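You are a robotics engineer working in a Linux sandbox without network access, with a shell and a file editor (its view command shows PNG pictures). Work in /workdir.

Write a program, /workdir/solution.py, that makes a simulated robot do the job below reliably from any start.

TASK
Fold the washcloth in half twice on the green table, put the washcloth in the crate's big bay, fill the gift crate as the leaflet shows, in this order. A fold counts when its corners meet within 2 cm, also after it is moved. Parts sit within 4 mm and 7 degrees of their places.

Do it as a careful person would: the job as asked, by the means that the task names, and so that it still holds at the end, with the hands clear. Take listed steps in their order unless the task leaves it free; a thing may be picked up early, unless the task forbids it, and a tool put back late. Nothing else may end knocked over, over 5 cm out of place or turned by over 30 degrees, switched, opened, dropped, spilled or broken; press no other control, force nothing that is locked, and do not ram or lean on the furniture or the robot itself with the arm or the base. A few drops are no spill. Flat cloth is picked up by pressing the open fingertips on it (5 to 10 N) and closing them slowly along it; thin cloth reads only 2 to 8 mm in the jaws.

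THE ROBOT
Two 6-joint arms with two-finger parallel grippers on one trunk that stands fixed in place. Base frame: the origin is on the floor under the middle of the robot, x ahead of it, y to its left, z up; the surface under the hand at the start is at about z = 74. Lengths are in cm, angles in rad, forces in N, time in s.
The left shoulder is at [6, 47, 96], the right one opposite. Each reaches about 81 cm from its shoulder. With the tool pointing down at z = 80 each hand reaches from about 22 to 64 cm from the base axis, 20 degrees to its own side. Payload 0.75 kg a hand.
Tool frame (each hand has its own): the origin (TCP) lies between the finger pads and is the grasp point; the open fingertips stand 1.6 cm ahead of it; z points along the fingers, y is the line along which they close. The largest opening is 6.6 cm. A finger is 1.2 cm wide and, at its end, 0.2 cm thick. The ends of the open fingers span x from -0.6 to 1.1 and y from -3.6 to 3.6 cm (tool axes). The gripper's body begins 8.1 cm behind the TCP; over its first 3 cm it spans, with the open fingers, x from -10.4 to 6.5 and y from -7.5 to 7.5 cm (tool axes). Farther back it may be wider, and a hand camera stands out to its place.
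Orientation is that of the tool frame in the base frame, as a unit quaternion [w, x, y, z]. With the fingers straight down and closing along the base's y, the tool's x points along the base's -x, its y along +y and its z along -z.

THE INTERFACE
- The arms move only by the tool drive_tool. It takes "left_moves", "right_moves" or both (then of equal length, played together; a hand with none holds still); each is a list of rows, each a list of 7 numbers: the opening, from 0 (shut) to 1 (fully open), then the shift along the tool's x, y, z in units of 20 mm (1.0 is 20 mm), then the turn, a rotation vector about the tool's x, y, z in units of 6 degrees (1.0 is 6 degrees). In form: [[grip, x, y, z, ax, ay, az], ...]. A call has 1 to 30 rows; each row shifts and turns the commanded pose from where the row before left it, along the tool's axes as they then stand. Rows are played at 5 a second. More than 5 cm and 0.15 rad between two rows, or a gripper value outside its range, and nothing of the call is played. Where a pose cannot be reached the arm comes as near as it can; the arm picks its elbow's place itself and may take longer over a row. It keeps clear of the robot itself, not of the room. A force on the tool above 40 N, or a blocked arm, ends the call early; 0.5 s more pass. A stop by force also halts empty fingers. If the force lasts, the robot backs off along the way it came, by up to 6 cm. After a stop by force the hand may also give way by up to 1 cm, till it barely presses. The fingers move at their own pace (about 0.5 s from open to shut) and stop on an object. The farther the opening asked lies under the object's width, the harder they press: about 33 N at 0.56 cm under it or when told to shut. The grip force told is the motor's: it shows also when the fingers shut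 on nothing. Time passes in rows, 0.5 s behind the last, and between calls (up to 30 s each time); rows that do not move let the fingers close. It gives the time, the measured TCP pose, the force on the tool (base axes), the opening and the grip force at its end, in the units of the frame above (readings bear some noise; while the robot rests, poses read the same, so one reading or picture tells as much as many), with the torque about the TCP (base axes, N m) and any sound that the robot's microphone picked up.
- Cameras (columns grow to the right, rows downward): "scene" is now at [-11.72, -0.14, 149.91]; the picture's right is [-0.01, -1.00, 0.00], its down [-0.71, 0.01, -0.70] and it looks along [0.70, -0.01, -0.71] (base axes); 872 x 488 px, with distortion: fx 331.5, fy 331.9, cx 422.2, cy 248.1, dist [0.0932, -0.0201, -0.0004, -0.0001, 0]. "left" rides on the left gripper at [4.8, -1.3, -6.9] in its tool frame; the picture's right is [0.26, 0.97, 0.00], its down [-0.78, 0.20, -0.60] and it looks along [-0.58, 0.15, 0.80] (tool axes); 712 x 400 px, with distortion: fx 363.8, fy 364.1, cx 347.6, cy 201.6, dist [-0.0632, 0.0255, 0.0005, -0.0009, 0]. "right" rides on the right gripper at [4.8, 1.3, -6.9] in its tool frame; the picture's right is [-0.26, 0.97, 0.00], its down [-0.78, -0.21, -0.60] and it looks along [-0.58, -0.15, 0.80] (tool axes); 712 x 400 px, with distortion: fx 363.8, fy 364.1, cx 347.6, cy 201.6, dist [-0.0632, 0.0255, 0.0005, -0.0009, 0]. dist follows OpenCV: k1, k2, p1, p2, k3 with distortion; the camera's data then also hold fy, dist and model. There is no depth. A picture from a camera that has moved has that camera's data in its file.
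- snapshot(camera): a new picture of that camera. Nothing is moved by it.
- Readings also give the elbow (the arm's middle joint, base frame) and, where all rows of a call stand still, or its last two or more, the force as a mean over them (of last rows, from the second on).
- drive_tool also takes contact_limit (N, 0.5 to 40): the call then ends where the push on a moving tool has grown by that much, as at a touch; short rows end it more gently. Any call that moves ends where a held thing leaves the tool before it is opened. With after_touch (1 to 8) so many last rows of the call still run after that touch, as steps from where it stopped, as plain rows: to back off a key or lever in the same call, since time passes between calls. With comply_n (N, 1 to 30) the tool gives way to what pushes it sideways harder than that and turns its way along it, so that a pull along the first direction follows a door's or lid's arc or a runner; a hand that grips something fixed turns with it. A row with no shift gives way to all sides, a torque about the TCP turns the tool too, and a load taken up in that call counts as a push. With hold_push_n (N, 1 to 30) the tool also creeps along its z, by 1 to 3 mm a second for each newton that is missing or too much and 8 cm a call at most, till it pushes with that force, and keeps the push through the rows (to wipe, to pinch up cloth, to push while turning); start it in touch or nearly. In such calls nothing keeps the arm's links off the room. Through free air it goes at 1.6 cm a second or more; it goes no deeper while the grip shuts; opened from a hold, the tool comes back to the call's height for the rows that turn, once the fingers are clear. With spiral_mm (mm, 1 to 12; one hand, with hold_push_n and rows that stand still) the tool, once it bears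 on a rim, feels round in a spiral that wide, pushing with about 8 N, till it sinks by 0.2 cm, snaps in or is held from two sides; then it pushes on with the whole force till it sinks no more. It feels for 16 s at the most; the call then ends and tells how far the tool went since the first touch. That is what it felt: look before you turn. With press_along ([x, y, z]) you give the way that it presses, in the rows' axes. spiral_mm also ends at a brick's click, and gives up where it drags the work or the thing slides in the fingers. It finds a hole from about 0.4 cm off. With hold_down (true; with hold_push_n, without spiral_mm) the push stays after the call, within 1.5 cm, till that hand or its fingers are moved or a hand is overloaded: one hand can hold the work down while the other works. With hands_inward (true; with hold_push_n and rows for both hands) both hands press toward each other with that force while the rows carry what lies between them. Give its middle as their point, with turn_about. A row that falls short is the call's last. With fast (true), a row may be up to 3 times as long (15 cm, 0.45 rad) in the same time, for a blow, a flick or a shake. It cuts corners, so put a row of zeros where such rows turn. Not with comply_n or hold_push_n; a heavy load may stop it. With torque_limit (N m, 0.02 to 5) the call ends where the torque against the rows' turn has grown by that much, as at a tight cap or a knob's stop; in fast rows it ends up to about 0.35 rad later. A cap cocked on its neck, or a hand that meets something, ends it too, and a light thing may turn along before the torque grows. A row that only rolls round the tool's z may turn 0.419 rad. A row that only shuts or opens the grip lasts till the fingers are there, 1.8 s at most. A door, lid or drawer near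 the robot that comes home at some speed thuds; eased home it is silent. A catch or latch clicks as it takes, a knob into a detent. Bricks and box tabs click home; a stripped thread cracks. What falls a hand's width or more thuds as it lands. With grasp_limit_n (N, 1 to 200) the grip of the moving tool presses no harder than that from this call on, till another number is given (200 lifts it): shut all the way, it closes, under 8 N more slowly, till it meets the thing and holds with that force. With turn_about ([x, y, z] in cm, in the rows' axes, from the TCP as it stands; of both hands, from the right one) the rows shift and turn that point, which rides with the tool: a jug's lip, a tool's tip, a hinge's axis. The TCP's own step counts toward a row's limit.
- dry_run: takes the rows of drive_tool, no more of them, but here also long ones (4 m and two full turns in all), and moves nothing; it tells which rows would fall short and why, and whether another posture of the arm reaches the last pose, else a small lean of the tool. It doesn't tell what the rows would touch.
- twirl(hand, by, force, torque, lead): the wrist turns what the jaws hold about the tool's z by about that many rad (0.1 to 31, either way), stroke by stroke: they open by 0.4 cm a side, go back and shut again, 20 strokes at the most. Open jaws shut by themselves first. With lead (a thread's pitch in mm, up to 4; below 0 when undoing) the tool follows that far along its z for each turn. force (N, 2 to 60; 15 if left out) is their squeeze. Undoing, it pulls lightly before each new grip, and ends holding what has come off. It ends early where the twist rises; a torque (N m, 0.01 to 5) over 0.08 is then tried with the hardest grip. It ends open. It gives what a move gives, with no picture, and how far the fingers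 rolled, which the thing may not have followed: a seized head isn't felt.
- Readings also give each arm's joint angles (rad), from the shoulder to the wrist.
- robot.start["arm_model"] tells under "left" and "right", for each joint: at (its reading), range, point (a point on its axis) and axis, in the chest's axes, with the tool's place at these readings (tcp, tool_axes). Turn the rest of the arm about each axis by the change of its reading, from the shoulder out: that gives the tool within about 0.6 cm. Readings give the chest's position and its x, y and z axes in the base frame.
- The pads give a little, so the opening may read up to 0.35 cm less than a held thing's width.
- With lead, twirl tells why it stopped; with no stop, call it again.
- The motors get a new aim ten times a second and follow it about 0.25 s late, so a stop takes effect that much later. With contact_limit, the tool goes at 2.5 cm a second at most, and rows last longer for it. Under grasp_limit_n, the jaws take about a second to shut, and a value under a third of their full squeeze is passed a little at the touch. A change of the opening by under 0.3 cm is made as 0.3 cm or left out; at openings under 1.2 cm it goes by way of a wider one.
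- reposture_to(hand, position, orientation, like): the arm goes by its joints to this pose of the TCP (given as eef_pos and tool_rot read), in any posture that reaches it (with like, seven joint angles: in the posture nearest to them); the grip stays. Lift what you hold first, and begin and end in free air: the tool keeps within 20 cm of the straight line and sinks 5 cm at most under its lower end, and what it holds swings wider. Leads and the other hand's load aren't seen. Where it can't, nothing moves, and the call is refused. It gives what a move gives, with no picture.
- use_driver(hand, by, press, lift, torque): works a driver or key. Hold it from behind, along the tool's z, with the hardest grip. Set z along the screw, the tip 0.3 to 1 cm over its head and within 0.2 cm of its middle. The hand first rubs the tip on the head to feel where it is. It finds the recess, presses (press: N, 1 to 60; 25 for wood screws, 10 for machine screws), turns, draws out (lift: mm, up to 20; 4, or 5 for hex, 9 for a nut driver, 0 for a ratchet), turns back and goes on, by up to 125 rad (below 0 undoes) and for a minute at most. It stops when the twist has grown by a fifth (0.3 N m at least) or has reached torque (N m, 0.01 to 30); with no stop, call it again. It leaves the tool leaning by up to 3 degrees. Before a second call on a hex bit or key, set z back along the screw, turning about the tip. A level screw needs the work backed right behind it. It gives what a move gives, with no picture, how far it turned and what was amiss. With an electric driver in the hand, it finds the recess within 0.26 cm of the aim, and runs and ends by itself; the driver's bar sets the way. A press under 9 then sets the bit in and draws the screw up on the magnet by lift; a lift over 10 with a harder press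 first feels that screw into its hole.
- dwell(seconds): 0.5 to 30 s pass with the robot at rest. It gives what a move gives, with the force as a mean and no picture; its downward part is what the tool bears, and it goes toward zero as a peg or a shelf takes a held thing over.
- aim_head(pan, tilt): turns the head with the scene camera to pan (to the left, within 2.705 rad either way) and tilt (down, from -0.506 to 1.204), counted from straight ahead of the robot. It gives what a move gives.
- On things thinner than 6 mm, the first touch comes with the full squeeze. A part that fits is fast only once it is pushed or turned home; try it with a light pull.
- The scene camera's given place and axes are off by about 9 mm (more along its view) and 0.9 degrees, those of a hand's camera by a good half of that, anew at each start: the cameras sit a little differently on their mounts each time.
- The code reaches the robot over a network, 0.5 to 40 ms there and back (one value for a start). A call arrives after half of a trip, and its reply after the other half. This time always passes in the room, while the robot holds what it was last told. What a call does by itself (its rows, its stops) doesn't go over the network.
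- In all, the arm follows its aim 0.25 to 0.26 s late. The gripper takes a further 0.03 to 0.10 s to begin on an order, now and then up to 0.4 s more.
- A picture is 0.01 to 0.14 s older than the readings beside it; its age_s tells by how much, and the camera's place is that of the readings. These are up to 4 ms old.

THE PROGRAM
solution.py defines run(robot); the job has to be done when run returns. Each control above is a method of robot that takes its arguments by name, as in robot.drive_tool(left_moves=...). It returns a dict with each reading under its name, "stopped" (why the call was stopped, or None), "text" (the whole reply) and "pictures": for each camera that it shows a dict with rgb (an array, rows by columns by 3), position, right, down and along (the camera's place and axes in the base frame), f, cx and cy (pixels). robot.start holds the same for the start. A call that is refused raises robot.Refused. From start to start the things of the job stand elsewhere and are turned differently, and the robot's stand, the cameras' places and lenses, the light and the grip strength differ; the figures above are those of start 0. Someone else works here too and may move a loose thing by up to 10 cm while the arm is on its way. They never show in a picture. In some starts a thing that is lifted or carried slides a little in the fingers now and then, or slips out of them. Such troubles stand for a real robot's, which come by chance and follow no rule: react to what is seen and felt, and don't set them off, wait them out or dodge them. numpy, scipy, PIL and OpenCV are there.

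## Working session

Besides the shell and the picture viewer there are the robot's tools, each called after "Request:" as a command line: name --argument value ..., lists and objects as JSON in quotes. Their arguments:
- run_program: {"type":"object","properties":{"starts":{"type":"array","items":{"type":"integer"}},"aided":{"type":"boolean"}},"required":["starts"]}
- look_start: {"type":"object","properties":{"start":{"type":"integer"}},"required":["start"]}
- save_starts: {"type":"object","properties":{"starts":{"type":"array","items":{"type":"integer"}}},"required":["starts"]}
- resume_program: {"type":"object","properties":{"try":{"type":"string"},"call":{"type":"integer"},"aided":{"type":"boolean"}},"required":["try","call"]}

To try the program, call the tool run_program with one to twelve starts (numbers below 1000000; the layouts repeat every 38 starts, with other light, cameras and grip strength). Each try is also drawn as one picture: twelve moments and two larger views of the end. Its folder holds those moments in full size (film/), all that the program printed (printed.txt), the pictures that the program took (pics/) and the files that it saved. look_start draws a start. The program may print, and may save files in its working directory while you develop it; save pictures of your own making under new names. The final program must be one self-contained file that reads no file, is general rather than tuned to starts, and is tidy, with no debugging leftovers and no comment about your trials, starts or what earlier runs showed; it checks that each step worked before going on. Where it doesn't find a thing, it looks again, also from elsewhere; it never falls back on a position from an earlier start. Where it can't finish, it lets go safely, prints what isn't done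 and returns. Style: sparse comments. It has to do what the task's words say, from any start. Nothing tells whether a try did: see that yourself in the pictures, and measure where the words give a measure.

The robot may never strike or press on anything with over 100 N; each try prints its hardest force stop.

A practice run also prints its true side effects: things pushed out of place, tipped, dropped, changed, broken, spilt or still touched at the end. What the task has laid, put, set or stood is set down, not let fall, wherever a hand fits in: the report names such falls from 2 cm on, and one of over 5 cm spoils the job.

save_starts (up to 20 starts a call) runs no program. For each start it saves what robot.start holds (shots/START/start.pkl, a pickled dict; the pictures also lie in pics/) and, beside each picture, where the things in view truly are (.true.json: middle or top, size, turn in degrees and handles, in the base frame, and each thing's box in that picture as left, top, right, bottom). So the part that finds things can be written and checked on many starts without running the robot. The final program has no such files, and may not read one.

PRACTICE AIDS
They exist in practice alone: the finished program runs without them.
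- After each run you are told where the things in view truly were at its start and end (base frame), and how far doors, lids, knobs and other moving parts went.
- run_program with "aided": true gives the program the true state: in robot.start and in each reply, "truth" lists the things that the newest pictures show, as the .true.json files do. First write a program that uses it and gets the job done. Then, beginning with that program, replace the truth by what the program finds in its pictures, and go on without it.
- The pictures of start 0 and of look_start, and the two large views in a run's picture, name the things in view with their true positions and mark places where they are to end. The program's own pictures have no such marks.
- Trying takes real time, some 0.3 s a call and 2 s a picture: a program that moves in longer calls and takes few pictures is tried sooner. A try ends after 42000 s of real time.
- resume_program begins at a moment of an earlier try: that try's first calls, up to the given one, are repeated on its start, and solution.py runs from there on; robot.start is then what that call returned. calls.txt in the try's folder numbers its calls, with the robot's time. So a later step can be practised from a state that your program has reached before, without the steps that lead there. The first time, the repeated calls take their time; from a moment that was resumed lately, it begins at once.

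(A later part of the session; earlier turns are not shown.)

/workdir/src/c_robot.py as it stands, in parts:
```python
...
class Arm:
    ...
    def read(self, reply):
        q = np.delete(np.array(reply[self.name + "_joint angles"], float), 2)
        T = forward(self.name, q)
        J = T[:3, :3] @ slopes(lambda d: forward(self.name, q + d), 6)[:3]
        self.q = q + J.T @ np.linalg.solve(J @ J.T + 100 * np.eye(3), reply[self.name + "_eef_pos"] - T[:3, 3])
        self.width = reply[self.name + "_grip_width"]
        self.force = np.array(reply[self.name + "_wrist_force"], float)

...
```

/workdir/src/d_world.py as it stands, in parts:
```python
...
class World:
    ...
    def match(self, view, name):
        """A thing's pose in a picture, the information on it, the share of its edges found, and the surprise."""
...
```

```bash
cd /workdir && cat src/a_base.py src/c_robot.py src/i_job.py; diff -r tmp/src_ctx19 src
```

```text
from itertools import chain, product

import numpy as np
import cv2
from scipy.optimize import linprog
from scipy.spatial import cKDTree
from scipy.spatial.transform import Rotation
from scipy.stats import theilslopes

TABLE = 74.0
DOWN = np.diag([-1.0, 1.0, -1.0])
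SIDE = {"left": 1.0, "right": -1.0}
X, Y, Z = np.eye(3)


def vec(*v):
    return np.array(v, float)


def unit(v):
    return v / (np.linalg.norm(v, axis=-1, keepdims=True) + 1e-12)


def rexp(v):
    return cv2.Rodrigues(np.asarray(v, float))[0]


def rlog(R):
    return Rotation.from_matrix(R).as_rotvec()


def rx(deg):
    return rexp(X * np.radians(deg))


def ry(deg):
    return rexp(Y * np.radians(deg))


def rz(deg):
    return rexp(Z * np.radians(deg))


def pose(p=(0, 0, 0), R=np.eye(3)):
    T = np.eye(4)
    T[:3, :3], T[:3, 3] = R, p
    return T


def inv(T):
    return pose(-T[:3, :3].T @ T[:3, 3], T[:3, :3].T)


def apply(T, P):
    return np.asarray(P, float) @ T[:3, :3].T + T[:3, 3]


def twist(v):
    return pose(v[:3], rexp(v[3:]))


def untwist(T):
    return np.r_[T[:3, 3], rlog(T[:3, :3])]


def shifted(T, d):
    return pose(T[:3, 3] + d, T[:3, :3])


def blend(A, B, t):
    R = A[:3, :3] @ rexp(t * rlog(A[:3, :3].T @ B[:3, :3]))
    return pose(A[:3, 3] + t * (B[:3, 3] - A[:3, 3]), R)
from src.b_vision import *


# Arms

LOW = vec(-3.054, -1.815, 0.035, -3.054, -1.833, -3.054)
HIGH = vec(3.054, 1.222, 3.107, 3.054, 2.199, 3.054)
EASY_LOW = vec(-1.7, -1.3, 0.5, -2.6, 0.3, -2.93)
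EASY_HIGH = vec(1.7, 1.15, 2.8, 2.6, 2.12, 2.93)
UPPER, FORE, HAND = vec(5.955, 0, 30), 30.0, 19.97
OPEN = 6.6
FINGER_LINES = (((0.877, 0.244, 1.45), (1.62, 1.802, -2.2)), ((0.3, -0.016, 1.516), (-0.3, -0.013, 1.494)),
                ((-0.139, -0.005, 1.45), (-1.956, 0.496, -3.6)))
FINGER_HULLS = (
    [(0.85, -0.02, 1.55), (0.85, 0.25, 1.55), (-0.2, -0.02, 1.55), (-0.2, 0.25, 1.55), (1.7, 1.95, -2.5),
     (1.9, 0.45, -3.6), (1.9, 2.3, -3.6), (-2.6, 0.6, -5.4), (-2.6, 2.3, -5.4)],
    [(x, y, z) for y in (0.45, 2.55) for x, z in ((1.9, -3.6), (2.6, -4.35), (2.9, -5.2), (2.7, -6.2), (-2.6, -6.2))])


def prism(outline, half, step=1.2):
    """Points round an outline in x and z, drawn out to either side in y."""
    corners = np.array(outline, float)
    rim = np.vstack([np.linspace(a, b, int(np.linalg.norm(b - a) / step) + 1, endpoint=False)
                     for a, b in zip(corners, np.roll(corners, -1, 0))])
    return np.array([(x, y, z) for x, z in rim for y in np.linspace(-half, half, int(2 * half / step) + 2)])


FINGER = np.array([(x, y, z) for z in np.linspace(1.6, -8, 17)
                   for x in np.linspace(np.interp(-z, (-1.6, 3.6, 5), (-0.4, -2.4, -2.8)),
                                        np.interp(-z, (-1.6, 2.4, 3.6), (0.9, 1.9, 2.9)), 4)
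                   for y in np.linspace(np.interp(-z, (0, 3.6), (0, 0.4)), np.interp(-z, (-1.6, 3.6), (0.27, 2.5)), 4)])
PALM = (prism([(-2.7, -8.1), (2.8, -8.1), (2.8, -10.7), (-2.7, -10.7)], 7.5),
        prism([(2.8, -8.3), (4.3, -7.6), (5.3, -6.8), (6.6, -8.2), (5.5, -9.4), (2.8, -9.2)], 2.2),
        prism([(-3.2, -11), (-6.2, -11.4), (-10.4, -9.7), (-11.4, -12), (-7.3, -14), (-3.2, -14)], 2.3))


class Trouble(Exception):
    pass


class Slip(Trouble):
    pass


def shoulder(name):
    return vec(6, 47 * SIDE[name], 96)


def links(name, q):
    s = -SIDE[name]
    T = pose(shoulder(name), rexp(Z * s * q[0]))
    out = [T]
    for p, turn in ((0 * Z, Y * q[1]), (UPPER, Y * q[2]), (FORE * Z, Z * s * q[3]), (0 * Z, Y * q[4]),
                    (HAND * Z, Z * s * q[5])):
        T = T @ pose(p, rexp(turn))
        out.append(T)
    return out


def forward(name, q):
    return links(name, q)[-1]


def inverse(name, T):
    s = -SIDE[name]
    w = T[:3, 3] - HAND * T[:3, 2] - shoulder(name)
    upper, bend = np.linalg.norm(UPPER), np.arctan2(UPPER[0], UPPER[2])
    c = (w @ w - upper ** 2 - FORE ** 2) / (2 * upper * FORE)
    elbow = np.arccos(np.clip(c, -1, 1))
    lean = np.arctan2(np.hypot(w[0], w[1]), w[2]) - np.arctan2(FORE * np.sin(elbow), upper + FORE * np.cos(elbow))
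    pan = np.arctan2(w[1], w[0])
    W = (rexp(Z * pan) @ rexp(Y * (lean + elbow))).T @ T[:3, :3]
    return vec(s * pan, lean - bend, elbow + bend, s * np.arctan2(W[1, 2], W[0, 2]),
               np.arccos(np.clip(W[2, 2], -1, 1)), s * np.arctan2(W[2, 1], -W[2, 0]))


def slopes(f, n, h=1e-4):
    """Twist of the pose f(x), in its own frame, for each part of x near 0."""
    back = inv(f(np.zeros(n)))
    return np.array([untwist(back @ f(h * e)) for e in np.eye(n)]).T / h


class Arm:
    """An arm whose poses are true ones: the readings' errors, once estimated, are taken out."""

    def __init__(self, name):
        self.name, self.side = name, SIDE[name]
        self.error = np.zeros(18)
        along, right = unit(vec(-0.577, 0.153 * self.side, 0.802)), unit(vec(0.256 * self.side, 0.967, 0))
        down = unit(np.cross(along, right))
        self.mount = pose((4.76, -1.26 * self.side, -7.0), np.c_[np.cross(down, along), down, along])
        self.way, self.trim = np.zeros(6), np.zeros(6)
        self.opening = OPEN
        self.travel, self.load = np.zeros(6), np.zeros((0, 3))
        self.q = self.aim = self.command = self.width = self.force = None
        self.lost = True

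    def read(self, reply):
        q = np.delete(np.array(reply[self.name + "_joint angles"], float), 2)
        T = forward(self.name, q)
        J = T[:3, :3] @ slopes(lambda d: forward(self.name, q + d), 6)[:3]
        self.q = q + J.T @ np.linalg.solve(J @ J.T + 100 * np.eye(3), reply[self.name + "_eef_pos"] - T[:3, 3])
        self.width = reply[self.name + "_grip_width"]
        self.force = np.array(reply[self.name + "_wrist_force"], float)

    def base(self, error):
        return pose(shoulder(self.name)) @ twist(error[:6]) @ pose(-shoulder(self.name))

    def tool(self, q=None, error=None):
        error = self.error if error is None else error
        return self.base(error) @ forward(self.name, (self.q if q is None else q) + error[6:12] + error[12:])

    def camera(self):
        return self.tool() @ self.mount

    def target(self):
        return self.tool(self.aim)

    def joints(self, T):
        return inverse(self.name, inv(self.base(self.error)) @ T) - self.error[6:12] - self.error[12:]

    def reaches(self, T, spare=0.0):
        q = self.joints(T)
        return bool((q > EASY_LOW + spare).all() and (q < EASY_HIGH - spare).all())

    def adrift(self):
        """Tells whether the commanded pose is unknown, or has wandered from where it is thought to be."""
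        return self.lost or np.abs(self.q - self.aim - self.trim).max() > 0.02

    def make_up(self):
        """Adds to all further commands what the joints now lack."""
        self.trim = np.clip(self.trim + np.clip(self.aim - self.q, -0.02, 0.02), -0.04, 0.04)

    def stretch(self, q):
        return np.linalg.norm((links(self.name, q)[3][:3, 3] - shoulder(self.name))[:2])

    def order(self, q):
        """The pose to command so that the joints, with their sag and friction, come to q."""
        reach = self.stretch(q)
        sag = vec(0, -0.45 * reach, -5.5, 0, -3, 0)
        friction = vec(1.6, 0.8 + 0.23 * reach, 5.3, 2.6, 3.5, 2.0)
        self.way = np.where(np.abs(q - self.aim) > 7e-4, np.sign(q - self.aim), self.way)
        self.travel += np.abs(q - self.aim)
        self.aim = q
        return forward(self.name, np.clip(q + (sag + friction * self.way) / 1000 + self.trim, LOW + 0.02, HIGH - 0.02))

    def line(self, *poses, start=None, step=3.0, turn=0.1):
        """Joint angles, a row apart, along straight lines through the poses."""
        start = self.aim if start is None else start
        path, A = [], self.tool(start)
        for B in poses:
            d = untwist(inv(A) @ B)
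            n = int(max(np.linalg.norm(d[:3]) / step, np.linalg.norm(d[3:]) / turn)) + 1
            path += [self.joints(blend(A, B, (i + 1) / n)) for i in range(n)]
            A = B
        steps = np.abs(np.diff([start, *path], axis=0))
        if steps.max() > 0.6 or np.min(path, 0)[2] < 0.25 or (np.abs(np.array(path)[:, [3, 5]]) > 3.03).any():
            raise Trouble(f"the {self.name} arm cannot follow a path")
        return path

    def swing(self, goal, start=None, step=3.0, turn=0.1):
        """Joint angles, a row apart, as the joints turn evenly to those of goal."""
        start = self.aim if start is None else start
        T = [self.tool(start + (goal - start) * t) for t in np.linspace(0, 1, 7)]
        d = np.array([untwist(inv(a) @ b) for a, b in zip(T, T[1:])])
        n = int(6 * max(np.linalg.norm(d[:, :3], axis=1).max() / step, np.linalg.norm(d[:, 3:], axis=1).max() / turn))
        return [start + (goal - start) * t for t in np.linspace(0, 1, n + 2)[1:]]

    def eased(self, path):
        """Far out, the shoulder stalls unless it rises slowly."""
        rows = []
        for a, b in zip([self.aim, *path], path):
            n = int(max(0, a[1] - b[1]) / np.interp(self.stretch(a), (48, 53, 56), (0.15, 0.04, 0.018))) + 1
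            rows += list(np.linspace(a, b, n + 1)[1:])
        return rows

    def finger_points(self, points, width=None):
        half = Y * (self.width if width is None else width) / 2
        return [(np.array(points, float) + half) * (1, s, 1) for s in (-1, 1)]

    def hull(self, q, width=None):
        """Points of the hand and forearm, each with a radius, in the base frame."""
        frames = [self.base(self.error) @ T for T in links(self.name, q + self.error[6:12] + self.error[12:])]
        P = apply(frames[5], np.vstack([*self.finger_points(FINGER, self.opening if width is None else width),
                                        *PALM, self.load]))
        wrist = frames[3][:3, 3]
        spine = np.vstack([np.linspace(apply(frames[5], -13 * Z), wrist, 3), np.linspace(wrist, frames[2][:3, 3], 9)])
        return np.vstack([P, spine]), np.r_[np.zeros(len(P)), 3.5, 4.0, np.full(len(spine) - 2, 4.5)]

    def mask_fingers(self, view):
        for hull in FINGER_HULLS:
            for P in self.finger_points(hull):
                C = apply(inv(self.mount), P)
                C[:, 2] = np.maximum(C[:, 2], 0.3)
                view.cover(np.linspace(C[:, None], C[None], 9).reshape(-1, 3))

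    def mask_arm(self, view, camera):
        """Leaves this arm out of another camera's picture."""
        frames = [inv(camera) @ self.base(self.error) @ T for T in links(self.name, self.q + self.error[6:12])]
        for P in (*self.finger_points(FINGER), *PALM):
            view.cover(apply(frames[5], P))
        joints = [apply(frames[5], -12 * Z), *(frames[i][:3, 3] for i in (3, 2, 1))]
        ball = 4.5 * unit(np.array(list(product((-1, 0, 1), repeat=3)), float))
        for a, b in zip(joints, joints[1:]):
            view.cover((np.linspace(a, b, 6)[:, None] + ball).reshape(-1, 3))

    def fit_mount(self, view):
        """Finds how the camera sits on the hand from the outline of the open fingers."""
        view.free[:] = True
        P, D, step = [], [], []
        for (a, b), n, sign in zip(np.array(FINGER_LINES), (30, 8, 30), (-1, 1, 1)):
            for s, p in zip((-1, 1), self.finger_points(a + np.linspace(0.03, 1, n)[:, None] * (b - a))):
                P.append(p)
                D.append(np.tile(unit(b - a) * (1, s, 1), (n, 1)))
                step.append(np.full((n, 3), 60.0 * s * sign))
        edges = np.vstack(P), np.vstack(D), np.vstack(step), np.ones(sum(map(len, P)))
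        J = slopes(lambda d: inv(self.mount @ twist(d)), 6)
        cov = J @ np.diag(vec(0.4, 0.4, 0.65, 0.006, 0.006, 0.006) ** 2) @ J.T
        nominal = inv(self.mount)
        fits = [fit_edges(view, M, edges, cov) for M in search_edges(view, nominal, edges, cov)]
        M, _, share = max(fits, key=lambda fit: fit[2])
        if share > 0.7:
            self.mount = inv(fit_edges(view, M, edges, cov, (2, 1.5, 1), nominal)[0])
        return share > 0.7


class Body:
    """Moves both arms."""

    def __init__(self, robot):
        self.robot = robot
        self.left, self.right = self.arms = Arm("left"), Arm("right")
        for arm in self.arms:
            arm.read(robot.start)
            arm.aim, arm.command = arm.q, forward(arm.name, arm.q)

    def note(self, *words):
        pass

    def call(self, control, **arguments):
        reply = getattr(self.robot, control)(**arguments)
        for arm in self.arms:
            arm.read(reply)
        return reply

    def anchor(self, arm):
        """Rows are relative; a move by the joints sets the commanded pose anew. Failing that, it is estimated."""
        arm.aim, arm.trim = arm.q, np.zeros(6)
        T = arm.command = arm.order(arm.q)
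        x, y, z, w = Rotation.from_matrix(T[:3, :3]).as_quat().tolist()
        try:
            self.call("reposture_to", hand=arm.name, position=T[:3, 3].tolist(), orientation=[w, x, y, z])
        except self.robot.Refused:
            arm.lost = True
        else:
            arm.lost = False

    def play(self, paths, openings=None, **options):
        """Plays joint paths of one or both arms together. Gives why it stopped early, or None."""
        count = max(map(len, paths.values()))
        for first in range(0, count, 30):
            moves = {}
            for arm, path in paths.items():
                rows = moves[arm.name + "_moves"] = []
                for i in range(first, min(first + 30, count)):
                    if openings and arm in openings:
                        arm.opening = openings[arm][min(i, len(openings[arm]) - 1)]
                    T = arm.order(path[min(i, len(path) - 1)])
                    d = untwist(inv(arm.command) @ T)
                    d /= max(1, np.linalg.norm(d[:3]) / 4.9, np.linalg.norm(d[3:]) / 0.148)
                    arm.command = arm.command @ twist(d)
                    rows.append(np.r_[np.clip(arm.opening / OPEN, 0, 1), d[:3] / 2, d[3:] / np.radians(6)].tolist())
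            stopped = self.call("drive_tool", **moves, **options)["stopped"]
            for arm in paths:
                if stopped or np.abs(arm.q - arm.aim).max() > 0.15:
                    arm.aim, arm.command, arm.lost = arm.q, forward(arm.name, arm.q), True
                    stopped = stopped or "fell short"
            if stopped:
                return stopped
        return None

    def go(self, arm, *poses, step=3.0, turn=0.1):
        return self.play({arm: arm.line(*poses, step=step, turn=turn)})

    def settle(self, goals, within=0.1, tries=4):
        """In free air, trims the commands until the tools rest at their goals."""
        for _ in range(tries):
            paths = {}
            for arm, T in goals.items():
                miss = untwist(inv(arm.tool()) @ T)
                if np.linalg.norm(miss[:3]) + 8 * np.linalg.norm(miss[3:]) > within:
                    arm.make_up()
                    arm.aim = arm.q
                    paths[arm] = arm.line(T)
            if not paths or self.play(paths):
                return

    def grip(self, arm, opening, rows=2, **options):
        return self.play({arm: [arm.aim] * rows}, {arm: [opening]}, **options)
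from src.h_jars import *


# The job

class Job(Packing):
    def steps(self):
        plates = [(name, self.pack_plate, index) for index, name in enumerate(
            ("the long divider", "the first short divider", "the second short divider", "the gift card"))]
        jars = [(f"the {paint} jar", self.pack_jar, paint) for paint in JARS]
        return [("finding things", self.prepare), ("the washcloth", self.pack_cloth), *plates[:3], *jars, plates[3],
                ("clearing the hands", self.park)]

    def set_down(self, arm):
        """Lowers what a hand holds onto the nearest free spot of the table."""
        world, T = self.world, arm.target()
        if world.holder is arm and arm.width > 0.04:
            low = shifted(T, Z * (TABLE - apply(T, arm.load)[:, 2].min()))
            shifts = (table_spots(world.front + 6, 64, -45, 45, 3) - low[:3, 3]) * (1, 1, 0)
            poses = (shifted(low, d) for d in shifts[np.argsort(np.linalg.norm(shifts, axis=1))])
            goal = next((U for U in poses if self.fits(arm, [U, shifted(U, 4 * Z)], OPEN, least=1.5)), None)
            if goal is not None:
                self.travel({arm: shifted(goal, 4 * Z)})
            self.body.play({arm: arm.line(low if goal is None else goal, step=0.5)}, contact_limit=15)

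    def open_hand(self, arm):
        if self.world.holder is arm:
            self.world.drop()
        if arm.opening == 0:
            self.body.grip(arm, min(OPEN, arm.width + 1.2))
            self.body.go(arm, arm.target() @ pose(-7 * Z), step=1.8)

    def let_go(self):
        for arm, action in product(self.arms, (self.set_down, self.open_hand, self.park)):
            try:
                action(arm)
            except (Trouble, self.body.robot.Refused):
                continue


def run(robot):
    job = Job(robot)
    steps = job.steps()
    for done, (_, step, *arguments) in enumerate(steps):
        try:
            step(*arguments)
        except (Trouble, robot.Refused) as trouble:
            job.let_go()
            print(f"Stopped: {trouble}. Not done: {', '.join(name for name, *_ in steps[done:])}.")
            return
diff -r tmp/src_ctx19/c_robot.py src/c_robot.py
129a130,133
>     def make_up(self):
>         """Adds to all further commands what the joints now lack."""
>         self.trim = np.clip(self.trim + np.clip(self.aim - self.q, -0.02, 0.02), -0.04, 0.04)
> 
288c292
<                     arm.trim = np.clip(arm.trim + np.clip(arm.aim - arm.q, -0.02, 0.02), -0.04, 0.04)
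---
>                     arm.make_up()
diff -r tmp/src_ctx19/d_world.py src/d_world.py
30c30
< JARS = {paint: Shape(tubes=[(2.5, 0, 7.05, paint), (1.28, 7.05, 9.76, paint)], step=0.3)
---
> JARS = {paint: Shape(tubes=[(2.5, 0, 7.2, paint), (1.26, 7.2, 9.72, paint)], step=0.3)
diff -r tmp/src_ctx19/f_cloth.py src/f_cloth.py
308c308
<             goal = np.fmin(taken_up() + 0.8, left - 5.35)
---
>             goal = np.fmin(taken_up() + 1.05, left - 5.1)
311c311
<             for _ in range(3):
---
>             for _ in range(4):
313c313
<                 if goal - taken_up() < 0.08 or not pull(goal - taken_up()):
---
>                 if goal - taken_up() < 0.08 or not pull(min(0.3, goal - taken_up())):
365c365
<             x = np.clip(10.6 - corner[0], 1.2, 2.7)
---
>             x = np.clip(11.0 - corner[0], 1.2, 3.0)
diff -r tmp/src_ctx19/h_jars.py src/h_jars.py
130c130
<         """Lowers the held jar to its goal and lets go. Tells whether it got there."""
---
>         """Lowers the held jar to its goal, in stages that keep it on the line, and lets go. Tells whether it got there."""
133c133,139
<         body.play({arm: arm.line(shifted(T, 0.5 * Z), step=0.5)}, contact_limit=18)
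---
>         stages = [height for height in (5.9, 5.4, 4.9, 3.6, 2.2) if T[2, 3] + height < arm.target()[2, 3] - 0.2]
>         for height in (*stages, 0.5):
>             arm.make_up()
>             stopped = body.play({arm: arm.line(shifted(T, height * Z), step=0.5)}, contact_limit=18)
>             body.note("stage", height, stopped, (arm.tool() - shifted(T, height * Z))[:3, 3], arm.force)
>             if stopped or (height < 4 and arm.tool()[2, 3] > T[2, 3] + height + 0.7):
>                 break
164,166c170
<             above = world.place("crate") @ shifted(seat, 5.3 * Z) @ inv(world.in_hand())
<             body.go(arm, above, step=0.6)
<             body.settle({arm: above}, 0.15, 2)
---
>             above = arm.target()
168c172
<             if self.holds_jar(paint) and self.stand_jar(paint, world.place("crate") @ seat, AJAR):
---
>             if self.stand_jar(paint, world.place("crate") @ seat, AJAR):
171c175
<                 body.go(arm, shifted(arm.target(), (above[2, 3] + 1 - arm.target()[2, 3]) * Z), step=0.8)
---
>                 body.go(arm, shifted(arm.target(), (above - arm.target())[2, 3] * Z), step=0.8)
204c208
<             if miss < (0.27 if again else 0.4):
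---
>             if miss < (0.24 if again else 0.4):
```

```bash
cd /workdir && ls runs | tail -15 && grep -n "" runs/120_start785135/printed.txt | sed -n '/s4\|STEP 5\|orange/,$p' | cut -c1-260 | grep -v "^[0-9]*:jar \|^[0-9]*:fit" | tail -120 | head -110
```

```text
117_start969800
118_start695377
119_start695377
120_start100
120_start567290
120_start577294
120_start644675
120_start695377
120_start71
120_start717696
120_start739623
120_start785135
120_start83642
120_start868645
120_start969800
1:TROUBLE the orange jar the orange jar was not found standing
2:TROUBLE the blue jar the blue jar was not found standing
```

```bash
cd /workdir && ls runs/120_start785135/ && cat lg.sh && grep -n "s4\|orange" runs/120_start785135/log.txt | head -5; awk '/STEP.*orange|== s4|s4/{f=1} f' runs/120_start785135/log.txt | grep -v "^.\{0,12\}\(jar [a-z]* \|fit\)" | cut -c1-230 | head -70
```

```text
calls.txt
cp_pre_fold_first.pkl
cp_pre_fold_second.pkl
cp_pre_stow.pkl
cp_s0.pkl
cp_s1.pkl
cp_s10.pkl
cp_s11.pkl
cp_s12.pkl
cp_s2.pkl
cp_s3.pkl
cp_s4.pkl
cp_s5.pkl
cp_s6.pkl
cp_s7.pkl
cp_s8.pkl
cp_s9.pkl
cp_trouble5.pkl
cp_trouble6.pkl
film
film.png
log.txt
pics
printed.txt
solution.py
times.txt
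#!/bin/bash
# lg.sh RUN [pattern]: short view of logs
for f in runs/$1*/log.txt; do echo "== $f"; grep -E "${2:-TROUBLE|STOPPED|REFUSED|CORNERS|DONE|wide|placed|seated|Error|line [0-9]}" $f | cut -c1-${3:-170}; done
5:007 jar orange [ 72.  -49.5  74. ] 1.10
29:021 jar orange [ 71.25 -48.92  74.  ] 1.14
49:040 jar orange [ 71.05 -48.92  74.  ] 1.15
82:065 jar orange [ 71.01 -48.92  74.  ] 1.15
104:085 jar orange [ 71.   -48.92  74.  ] 1.15
178 CHECKPOINT s4 call 178
180 observe crate None 0.98 0.07 [-0.   -0.02  0.01 -0.    0.    0.  ]
180 observe rack None 0.99 1.05 [ 0.07  0.07  0.03  0.    0.   -0.  ]
182 observe held right 0.94 0.81 [ 0.31  0.03 -0.12  0.01  0.   -0.  ]
185 observe held right 0.93 8.19 [-0.18 -0.17  0.08 -0.   -0.01 -0.  ]
186 at jar None [-0.06  0.14 -0.06 -0.    0.    0.  ] [-7.5  0.9  1.9]
188 lifted 4.69 (true [ 33.  -19.    7.5] est [ 33.19 -19.02   9.75] yaw 127.00 -1.50 tilt 0 0.50 crate [ 38.3 -30. ])
190 wide 1 0.34 2.74 (0.33 4.92)
190 wide 3 0.34 2.74 (0.51 3.44)
190 observe held right 0.34 2.74 [ 0.28 -0.06  0.23 -0.01  0.01 -0.  ]
190 wide 0.30 0.64 8.72 (0.60 2.38)
190 wide 1 0.64 8.72 (0.60 1.01)
190 observe crate right 0.64 8.72 [-0.43 -0.08 -0.01 -0.    0.01 -0.01]
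190 hover (true [ 8.  -7.8 10.3] est [ 7.3  -6.7  12.06] yaw 72.00 -44.30 tilt 46 0.90 crate [ 38.3 -30.1])
191 stage 5.90 None [-0.16  0.25  0.05] [-0.6  0.4  3.3]
192 stage 5.40 None [-0.17  0.07  0.05] [-1.8  1.7  4.3]
193 stage 4.90 None [ 0.12 -0.05  0.06] [-0.1  1.7  2.7]
194 stage 3.60 None [ 0.05 -0.06 -0.07] [0.4 0.4 1.4]
195 stage 2.20 None [-0.01 -0.08  0.11] [0.4 0.5 5. ]
196 stage 0.50 None [-0.22  0.39 -0.04] [-3.8  1.3  5.7]
196 low [ 0.26  0.12 -0.57 -0.01  0.01 -0.  ] [-3.8  1.3  5.7]
200 down [ 0.08  0.1   0.17 -0.01 -0.    0.  ] [-5.9  4.9  6.5] (true [ 7.5 -8.1  6.5] est [ 6.56 -6.75  5.27] yaw 20.00 -45.00 tilt 136 0.40 crate [ 38.4 -30.2])
202 wide 0.30 0.51 4.86 (0.61 1.74)
202 wide 1 0.51 4.86 (0.61 1.09)
202 observe crate right 0.51 4.86 [ 0.18 -0.22 -0.06 -0.   -0.    0.  ]
202 wide 1 0.29 1.22 (0.30 0.53)
202 observe held right 0.29 1.22 [-0.64  0.24  0.01 -0.01  0.01  0.  ]
203 wide 1 0.70 1.86 (0.73 0.74)
203 observe held None 0.70 1.86 [ 0.68 -0.13  0.02  0.01  0.01 -0.  ]
203 placed [ 0.35 -0.65  0.  ] (true [ 6.7 -7.3  5.1] est [ 6.85 -7.5   5.46] yaw 24.00 -45.00 tilt 138 0.00 crate [ 38.4 -30.2])
207 wide 1 0.28 2.15 (0.27 1.36)
207 observe held right 0.28 2.15 [0.06 0.16 0.   0.   0.02 0.  ]
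209 wide 0.30 0.64 1.42 (0.69 2.20)
209 wide 1 0.64 1.42 (0.69 1.94)
209 observe crate right 0.64 1.42 [ 0.09 -0.11  0.04 -0.   -0.    0.  ]
209 wide 1 0.28 4.75 (0.38 1.29)
209 observe held right 0.28 4.75 [-0.14  0.05 -0.01 -0.01 -0.02  0.  ]
210 wide 1 0.61 0.31 (0.71 0.37)
210 observe held None 0.61 0.31 [ 0.03  0.1   0.02  0.01  0.   -0.  ]
210 placed [ 0.39 -0.68  0.  ] (true [ 6.7 -7.3  5.1] est [ 6.89 -7.52  5.46] yaw 24.00 -45.00 tilt 138 0.00 crate [ 38.4 -30.2])
212 wide 1 0.32 0.66 (0.27 1.61)
212 observe held right 0.32 0.66 [ 0.09  0.22  0.01  0.02 -0.01  0.  ]
214 wide 0.30 0.63 1.56 (0.68 2.21)
214 wide 1 0.63 1.56 (0.68 1.90)
214 observe crate right 0.63 1.56 [ 0.09 -0.13  0.03 -0.   -0.   -0.  ]
214 wide 1 0.36 1.63 (0.37 1.41)
214 observe held right 0.36 1.63 [-0.16 -0.07  0.01 -0.01 -0.    0.  ]
215 wide 1 0.64 0.57 (0.65 1.09)
215 observe held None 0.64 0.57 [ 0.01  0.1   0.03  0.01  0.01 -0.  ]
215 placed [ 0.42 -0.71  0.  ] (true [ 6.7 -7.3  5.1] est [ 6.92 -7.55  5.46] yaw 24.00 -45.00 tilt 138 0.00 crate [ 38.4 -30.2])
217 wide 0.30 0.93 4.48 (0.93 0.31)
217 observe crate None 0.93 0.31 [ 0.13 -0.2  -0.    0.    0.    0.  ]
217 observe rack None 0.98 0.43 [ 0.03  0.05  0.03  0.    0.   -0.  ]
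237 TROUBLE the orange jar the orange jar was not found standing
237 CHECKPOINT trouble5 call 237
237 DONE the orange jar 325.10
237 CHECKPOINT s5 call 237
238 observe crate None 0.93 0.01 [-0.  0. -0.  0.  0.  0.]
238 observe rack None 0.98 0.23 [ 0.01  0.04  0.03  0.    0.   -0.  ]
240 observe held right 0.90 1.04 [ 0.22  0.03 -0.12 -0.    0.   -0.  ]
243 observe held right 0.91 3.85 [-0.25 -0.02  0.09 -0.    0.   -0.  ]
244 at jar None [-0.03  0.07 -0.06 -0.    0.01  0.  ] [ 0.9 -0.3  1.8]
246 lifted 4.59 (true [ 20.8 -16.9   9.3] est [ 20.83 -16.92   9.23] yaw 89.00 14.70 tilt 1 0.60 crate [ 38.4 -30.2])
247 STOPPED drive_tool stopped in row 5 (right hand): the held thing left the tool; the commanded pose is now the measured one
252 observe crate None 0.93 0.02 [-0.01 -0.   -0.    0.    0.   -0.  ]
252 observe rack None 0.98 0.34 [ 0.01  0.04  0.04  0.    0.   -0.  ]
272 TROUBLE the blue jar the blue jar was not found standing
272 CHECKPOINT trouble6 call 272
272 DONE the blue jar 363.80
272 CHECKPOINT s6 call 272
```

```bash
cd /workdir && cat > t85.py <<'E'
import glob,re,sys
import numpy as np
rows=[]
for f in sorted(glob.glob('runs/*/log.txt')):
    n=int(f.split('/')[1][:3])
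    if n<int(sys.argv[1]): continue
    L=open(f).read().split('\n')
    for i,l in enumerate(L):
        m=re.match(r'(\d+) lifted ([\d.]+) \(true \[([^\]]*)\] est \[([^\]]*)\] yaw (\S+) (\S+) tilt (\S+)',l)
        if m:
            t=np.array(m.group(3).split(),float);e=np.array(m.group(4).split(),float)
            nxt=[x for x in L[i+1:i+8] if re.search('observe held right|STOPPED',x)]
            done=[x for x in L[i+1:] if 'DONE' in x]
            rows.append((f.split('/')[1],m.group(1),done[0].split()[3] if done else '?',float(m.group(2)),np.round(t-e,1),t[:2],m.group(7),nxt[0][:60] if nxt else ''))
print(len(rows))
for r in rows:
    sh=re.search(r'right ([\d.]+)',r[7])
    if abs(r[4][2])>0.5 or (r[2] in('orange','blue') and r[3]<4.8) or r[3]<4.75 or not sh or float(sh.group(1))<0.75: print(*r)
for p in ('orange','blue','pink','green','white','black'):
    w=[r[3] for r in rows if r[2]==p]; print(p,len(w),np.percentile(w,[0,10,50,90,100]))
E
python3 t85.py 90
```

```text
252
091_start56 191 orange 4.73 [-0.1  0.  -0. ] [ 28.  -14.8] 0 193 observe held right 0.75 0.53 [-0.04  0.01 -0.08  0.01 -0
091_start56 222 blue 4.55 [ 0. -0. -0.] [24.3 12.5] 1 224 observe held right 0.67 3.17 [ 0.45 -0.13 -0.19 -0.   -0
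091_start61 175 orange 4.74 [-0. -0.  0.] [ 36.6 -11.5] 1 177 observe held right 0.81 0.80 [ 0.1  -0.03  0.04  0.    0
091_start61 197 blue 4.51 [-0.2 -0.  -0. ] [19.  13.7] 1 200 observe held right 0.77 1.39 [ 0.27 -0.17  0.06 -0.02 -0
091_start61 289 black 5.07 [-0.2 -0.1 -0. ] [15.   2.4] 1 291 observe held right 0.72 1.72 [-0.25 -0.17  0.13 -0.02  0
091_start68 193 orange 4.74 [-0.   0.1  0.1] [ 16.9 -12.5] 1 195 observe held right 0.85 0.04 [ 0.03 -0.04 -0.   -0.    0
091_start68 215 blue 4.59 [-0.   0.1  0. ] [17.8  2.8] 1 217 observe held right 0.86 0.93 [ 0.11 -0.06 -0.23 -0.    0
091_start71 188 orange 4.72 [0.  0.2 0. ] [ 32.8 -16.4] 1 191 observe held right 0.89 1.55 [ 0.12 -0.08 -0.   -0.    0
091_start71 212 blue 4.52 [ 0.1  0.2 -0. ] [18.6 -8.9] 1 214 observe held right 0.79 1.50 [ 0.17 -0.08 -0.26 -0.   -0
091_start75 192 orange 4.71 [-0.  0.  0.] [ 15.3 -20. ] 1 194 observe held right 0.72 1.25 [ 0.28  0.02 -0.17  0.01 -0
091_start75 213 blue 4.53 [0.  0.  0.1] [29.4 18.2] 1 216 observe held right 0.76 5.63 [ 0.64 -0.16 -0.02 -0.01 -0
094_start77 195 orange 4.66 [-0.1  0.   0. ] [27.4  0.9] 1 197 observe held right 0.82 0.32 [ 0.09 -0.04 -0.12 -0.    0
094_start77 221 blue 4.49 [ 0.1 -0.   0. ] [ 17.2 -22.4] 1 223 observe held right 0.79 1.41 [ 0.15 -0.05 -0.3  -0.01  0
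094_start77 314 black 5.11 [-0.1  0.1  0. ] [ 29.3 -21.1] 1 317 observe held right 0.70 0.65 [-0.07  0.02  0.05  0.01  0
094_start78 188 orange 4.74 [ 0.1 -0.   0. ] [ 15.1 -17.2] 1 190 observe held right 0.79 0.76 [-0.03 -0.05 -0.17  0.    0
094_start78 209 blue 4.61 [-0.  -0.   0.1] [14.9 15. ] 1 211 observe held right 0.74 1.58 [ 0.12 -0.08 -0.29 -0.    0
094_start78 251 green 5.1 [-0.2 -0.   0. ] [15.2  2.9] 1 253 observe held right 0.73 1.81 [-0.29 -0.08  0.13 -0.01  0
094_start79 191 orange 4.73 [-0.2  0.  -0. ] [25.6 -0.6] 1 194 observe held right 0.76 0.66 [-0.1  -0.04 -0.17  0.    0
094_start79 227 blue 4.51 [ 0.1 -0.   0. ] [ 26.  -19.9] 1 229 observe held right 0.76 2.87 [ 0.32 -0.16 -0.28 -0.01 -0
094_start79 332 black 5.1 [-0.1 -0.   0. ] [18.1 -0.7] 1 334 observe held right 0.67 2.86 [-0.21 -0.24  0.08 -0.04  0
094_start82 187 orange 4.72 [-0. -0. -0.] [25.1 -2.4] 1 189 observe held right 0.82 0.76 [ 0.01 -0.09 -0.21 -0.01  0
094_start82 210 blue 4.51 [0.1 0.  0. ] [33.8  4.4] 1 213 observe held right 0.74 4.62 [ 0.62 -0.09 -0.21 -0.   -0
094_start82 303 black 5.11 [-0.2 -0.  -0. ] [14.8  5.8] 1 305 observe held right 0.60 0.60 [-0.09  0.03 -0.03  0.01  0
094_start83 186 orange 4.72 [ 0. -0.  0.] [ 22.4 -16.8] 1 188 observe held right 0.75 0.57 [ 0.12 -0.01 -0.18  0.   -0
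094_start83 208 blue 4.5 [0.1 0.  0.1] [31.9 -6.5] 1 211 observe held right 0.72 3.78 [ 0.41 -0.08 -0.1  -0.    0
094_start84 190 orange 2.47 [-0.4  0.  -4.3] [23.  -6.9] 1 191 observe held right 0.73 1.74 [-0.44  0.13 -0.78  0.02  0
094_start84 208 orange 4.68 [-0.   0.   0.1] [23.  -6.7] 1 210 observe held right 0.75 4.85 [ 0.1  -0.01 -0.66  0.   -0
094_start84 229 blue 4.51 [-0.  -0.1  0. ] [27.1  4.8] 1 231 observe held right 0.78 2.62 [ 0.42 -0.14 -0.03 -0.   -0
094_start84 320 black 5.09 [-0.2  0.  -0. ] [20.7 16.6] 1 324 observe held right 0.66 0.37 [ 0.1  -0.07  0.01 -0.   -0
094_start88 182 orange 4.75 [-0.2 -0.2  0. ] [ 24.4 -13.8] 1 184 observe held right 0.83 0.57 [-0.09 -0.04 -0.14  0.    0
094_start88 214 blue 4.55 [-0.3 -0.3  0.1] [31.3 -0.5] 1 216 observe held right 0.71 0.59 [ 0.05 -0.07 -0.03  0.    0
094_start96 202 orange 4.69 [ 0.   0.5 -0. ] [32.8  5.1] 1 205 observe held right 0.84 0.72 [ 0.   -0.06 -0.1  -0.    0
094_start96 226 blue 4.52 [0.1 0.2 0.1] [14.2 -6.2] 1 228 observe held right 0.78 1.77 [ 0.2  -0.16 -0.23 -0.01 -0
094_start96 313 black 5.12 [-0.1  0.3 -0. ] [24.7 -5.3] 1 316 observe held right 0.69 3.82 [-0.3  -0.26  0.25 -0.04  0
095_start100 187 orange 4.66 [-0.2 -0.2  0. ] [ 19.6 -11.8] 1 189 observe held right 0.72 1.06 [ 0.24 -0.03 -0.15  0.   -0
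095_start100 211 blue 4.52 [-0.  -0.3  0.1] [31.7 -6.1] 1 213 observe held right 0.75 5.13 [ 0.66 -0.1  -0.04 -0.   -0
095_start102 207 orange 4.72 [0.1 0.1 0. ] [28.1  5.7] 1 209 observe held right 0.81 1.42 [ 0.23  0.03 -0.12  0.01  0
095_start102 234 blue 4.51 [-0. -0. -0.] [26. 20.] 1 236 observe held right 0.86 2.82 [ 0.47 -0.05 -0.04  0.   -0
095_start114 220 orange 4.72 [0.1 0.2 0. ] [29.8 13.5] 1 223 observe held right 0.82 1.26 [ 0.26  0.01 -0.1   0.01 -0
095_start114 245 blue 4.52 [ 0.1  0.  -0. ] [21.6 -6.4] 1 247 observe held right 0.78 1.60 [ 0.11 -0.15 -0.22 -0.01 -0
095_start118 189 orange 4.73 [-0.  0. -0.] [31.1 -6.2] 1 191 observe held right 0.85 0.36 [ 0.04 -0.03  0.04  0.    0
095_start118 210 blue 4.45 [ 0. -0.  0.] [14.7 15.4] 1 212 observe held right 0.75 1.73 [ 0.14 -0.11 -0.19  0.   -0
095_start118 257 green 5.1 [-0.1 -0.   0. ] [15.7 -9.1] 1 259 observe held right 0.62 2.07 [-0.25 -0.23  0.12 -0.03  0
095_start128 188 orange 4.67 [ 0.1  0.2 -0.1] [19.7 -7.4] 1 190 observe held right 0.83 0.85 [ 0.03 -0.05 -0.21  0.    0
095_start128 208 blue 4.48 [0.2 0.1 0.1] [ 20.6 -16. ] 1 210 observe held right 0.84 2.01 [ 0.17 -0.1  -0.22  0.   -0
095_start85 181 orange 4.73 [-0.2  0.1  0. ] [ 34.8 -19.5] 1 184 observe held right 0.83 1.89 [ 0.13 -0.22  0.16 -0.02 -0
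095_start85 200 blue 4.54 [0.1 0.1 0. ] [23.2 11.7] 1 202 observe held right 0.78 3.95 [ 0.46 -0.12 -0.16  0.   -0
095_start85 294 black 5.1 [-0.2  0.  -0. ] [27.3 -0.4] 0 298 observe held right 0.72 0.56 [-0.02  0.03  0.01  0.01  0
095_start86 197 orange 4.77 [-0.  0.  0.] [22.2 -0.1] 1 200 observe held right 0.74 1.86 [ 0.33  0.12 -0.15  0.02 -0
095_start86 219 blue 4.65 [-0.   0.2  0. ] [30.1  8.9] 0 221 observe held right 0.75 1.82 [ 0.39 -0.02 -0.    0.01 -0
095_start86 261 green 5.08 [-0.2  0.   0. ] [ 22.7 -12.6] 1 263 observe held right 0.71 1.97 [-0.19 -0.24  0.1  -0.04  0
095_start86 302 black 5.12 [-0.2  0.  -0. ] [14.8  6.7] 1 304 observe held right 0.70 3.02 [-0.4  -0.12  0.25 -0.01  0
095_start95 194 orange 4.73 [-0.1 -0.   0.1] [ 33.9 -16.8] 1 198 observe held right 0.85 0.29 [ 0.1  -0.05  0.08 -0.    0
095_start95 214 blue 4.48 [ 0. -0.  0.] [22.4 11.8] 1 216 observe held right 0.77 3.59 [ 0.33 -0.08 -0.02  0.    0
095_start95 261 green 0.0 [-0.3 -0.2 -4.9] [ 18.9 -10.9] 0 
095_start95 275 green 5.1 [-0.1 -0.1  0. ] [ 18.7 -11. ] 1 277 observe held right 0.42 0.14 [-0.04 -0.05 -0.04 -0.    0
095_start98 215 blue 4.58 [-0.  -0.1  0. ] [16.2 15.5] 1 217 observe held right 0.68 1.92 [ 0.15 -0.19 -0.22 -0.01 -0
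102_start66 193 orange 4.72 [ 0.  -0.1  0. ] [ 30.8 -10. ] 1 195 observe held right 0.77 0.41 [ 0.16 -0.04 -0.01 -0.    0
102_start66 217 blue 4.51 [-0.1 -0.1  0. ] [23.5 -3.8] 1 219 observe held right 0.52 7.45 [-0.41 -0.32 -0.29 -0.03  0
102_start67 193 orange 4.76 [-0.  -0.1  0.1] [33.8 -8. ] 1 195 observe held right 0.82 0.42 [ 0.14  0.03  0.07  0.01 -0
102_start67 236 blue 4.62 [-0.2 -0.1  0. ] [32.5  0.5] 1 238 observe held right 0.69 0.70 [ 0.2  -0.07  0.02 -0.   -0
102_start69 187 orange 4.75 [ 0.  -0.2 -0. ] [33.9  1.1] 1 189 observe held right 0.79 1.52 [ 0.26 -0.05  0.13 -0.    0
102_start69 210 blue 4.6 [ 0.1 -0.1 -0. ] [20.2 12.8] 1 213 observe held right 0.71 1.31 [ 0.25 -0.13 -0.13 -0.01 -0
102_start70 208 orange 4.73 [ 0.1  0.  -0. ] [29.  -8.1] 1 210 observe held right 0.79 0.61 [ 0.12 -0.08 -0.15 -0.01  0
102_start70 230 blue 4.54 [-0.  -0.1  0. ] [27.5  5.7] 1 232 observe held right 0.88 1.07 [ 0.22 -0.13 -0.11 -0.01 -0
102_start72 200 orange 4.76 [ 0.1 -0.1  0. ] [34.9 -7.2] 1 203 observe held right 0.77 1.01 [-0.01 -0.03 -0.08  0.    0
102_start72 223 blue 4.52 [ 0.  -0.   0.1] [ 18.1 -19. ] 1 225 observe held right 0.67 1.40 [ 0.01  0.05 -0.25  0.01  0
102_start72 245 pink 4.15 [-0.6 -1.6 -4.5] [29.7 -0.1] 0 246 observe held right 0.18 6.81 [-0.97 -0.09  0.98 -0.   -0
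102_start73 204 orange 4.73 [ 0.1  0.  -0. ] [27.8 -4.4] 1 206 observe held right 0.79 1.93 [ 0.31 -0.18 -0.19 -0.02 -0
102_start73 228 blue 4.53 [-0.  0. -0.] [18.8 16.2] 1 230 observe held right 0.73 2.25 [ 0.26 -0.1  -0.27 -0.    0
102_start73 309 black 5.06 [-0.1  0.1 -0.1] [28.1  6.9] 1 312 observe held right 0.62 0.64 [ 0.16 -0.05 -0.01  0.    0
102_start74 190 orange 4.72 [-0.3  0.   0. ] [ 36.6 -12.8] 1 192 observe held right 0.73 0.86 [-0.05 -0.01  0.18  0.   -0
102_start74 224 blue 4.54 [-0.1  0.   0.1] [29.2 12.2] 1 228 observe held right 0.80 1.64 [ 0.25 -0.14  0.   -0.01 -0
120_start100 187 orange 4.66 [ 0.  -0.1  0.1] [ 19.6 -11.9] 1 189 observe held right 0.68 0.78 [ 0.24 -0.03  0.01  0.   -0
120_start100 210 blue 4.52 [ 0.1 -0.1  0.1] [31.6 -6.1] 1 212 observe held right 0.61 2.74 [ 0.33 -0.01  0.1   0.01  0
120_start567290 201 orange 4.77 [-0.1  0.1  0. ] [28.2  5.8] 1 203 observe held right 0.77 0.31 [ 0.16 -0.   -0.08  0.   -0
120_start567290 235 blue 4.57 [-0.1  0.   0. ] [26.5 14. ] 1 237 observe held right 0.81 1.28 [ 0.25 -0.06 -0.22 -0.   -0
120_start577294 201 orange 4.71 [ 0.  -0.1  0.1] [ 36.5 -12.9] 1 204 observe held right 0.77 2.21 [ 0.45 -0.04  0.05 -0.   -0
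120_start577294 225 blue 4.54 [ 0.1 -0.   0.1] [29.2 12.1] 1 228 observe held right 0.80 2.99 [ 0.5  -0.2   0.08 -0.02 -0
120_start577294 319 black 5.12 [-0.2 -0.2 -0. ] [18.8 12.6] 1 322 observe held right 0.69 2.64 [-0.34 -0.17  0.2  -0.03  0
120_start644675 198 orange 4.74 [0.1 0.  0. ] [29.2  2.9] 1 200 observe held right 0.61 1.41 [ 0.04 -0.27  0.1  -0.03  0
120_start644675 220 blue 4.52 [-0.1  0.  -0. ] [31.2 -7.9] 1 222 observe held right 0.72 2.71 [ 0.27 -0.11  0.05  0.    0
120_start695377 192 orange 4.76 [0.  0.  0.1] [31.6 -3.5] 1 194 observe held right 0.60 0.77 [-0.13  0.14  0.07  0.01  0
120_start695377 217 blue 4.59 [-0.1 -0.1  0.1] [ 25.9 -21.8] 1 219 observe held right 0.60 1.16 [-0.15 -0.14  0.01 -0.    0
120_start71 195 orange 4.72 [0.  0.1 0. ] [ 32.5 -16.4] 1 198 observe held right 0.78 0.88 [ 0.3  -0.04  0.02 -0.   -0
120_start71 217 blue 4.52 [-0.   0.1  0. ] [18.5 -9.3] 1 219 observe held right 0.61 1.21 [ 0.01  0.07 -0.2   0.01  0
120_start717696 192 orange 4.78 [ 0.1 -0.1  0. ] [ 31.1 -10. ] 1 194 observe held right 0.71 0.26 [ 0.1  -0.01  0.05 -0.    0
120_start717696 212 blue 4.6 [-0.  -0.1  0. ] [23.6 -3.8] 1 214 observe held right 0.83 0.74 [ 0.13 -0.14 -0.12 -0.01 -0
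120_start739623 197 orange 4.75 [ 0.1 -0.   0. ] [33.6 -7.6] 2 200 observe held right 0.69 0.47 [ 0.16 -0.06  0.05 -0.01  0
120_start739623 235 blue 4.54 [0.2 0.  0.1] [32.7  0.4] 1 237 observe held right 0.61 1.22 [ 0.35  0.06  0.05  0.   -0
120_start739623 330 black 5.04 [-0.3 -0.   0. ] [17.7  1.2] 1 332 observe held right 0.73 4.68 [-0.35 -0.27  0.16 -0.05  0
120_start785135 188 orange 4.69 [-0.2  0.  -2.2] [ 33. -19.] 0 190 observe held right 0.34 2.74 [ 0.28 -0.06  0.23 -0.01  0
120_start785135 246 blue 4.59 [-0.   0.   0.1] [ 20.8 -16.9] 1 247 STOPPED drive_tool stopped in row 5 (right hand): the he
120_start83642 189 orange 4.77 [0.1 0.1 0. ] [31.2 -6.1] 1 191 observe held right 0.70 0.18 [-0.02 -0.08  0.01 -0.01  0
120_start83642 213 blue 4.58 [-0.  0.  0.] [14.8 15.3] 1 215 observe held right 0.62 0.98 [ 0.25 -0.09 -0.11 -0.   -0
120_start868645 206 orange 4.69 [-0.2 -0.1  0.1] [25.6 -0.4] 1 208 observe held right 0.64 1.34 [ 0.09  0.22  0.01  0.03 -0
120_start868645 242 blue 4.45 [-0.1 -0.1  0. ] [ 26.2 -19.8] 1 245 observe held right 0.70 3.32 [ 0.4  -0.18 -0.22 -0.01 -0
120_start969800 193 orange 4.69 [ 0.1 -0.1  0.1] [ 15.  -17.3] 1 195 observe held right 0.76 3.01 [ 0.33 -0.32 -0.01 -0.03 -0
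120_start969800 216 blue 4.55 [ 0.  -0.1  0.1] [14.7 15.1] 1 218 observe held right 0.72 1.32 [ 0.21 -0.11 -0.2  -0.01 -0
orange 42 [2.47  4.671 4.73  4.769 4.8  ]
blue 41 [4.45 4.49 4.53 4.6  4.65]
pink 42 [4.15  5.051 5.09  5.109 5.12 ]
green 42 [0.   5.04 5.09 5.11 5.14]
white 41 [5.03 5.04 5.1  5.12 5.13]
black 44 [5.03  5.046 5.1   5.127 5.15 ]
```

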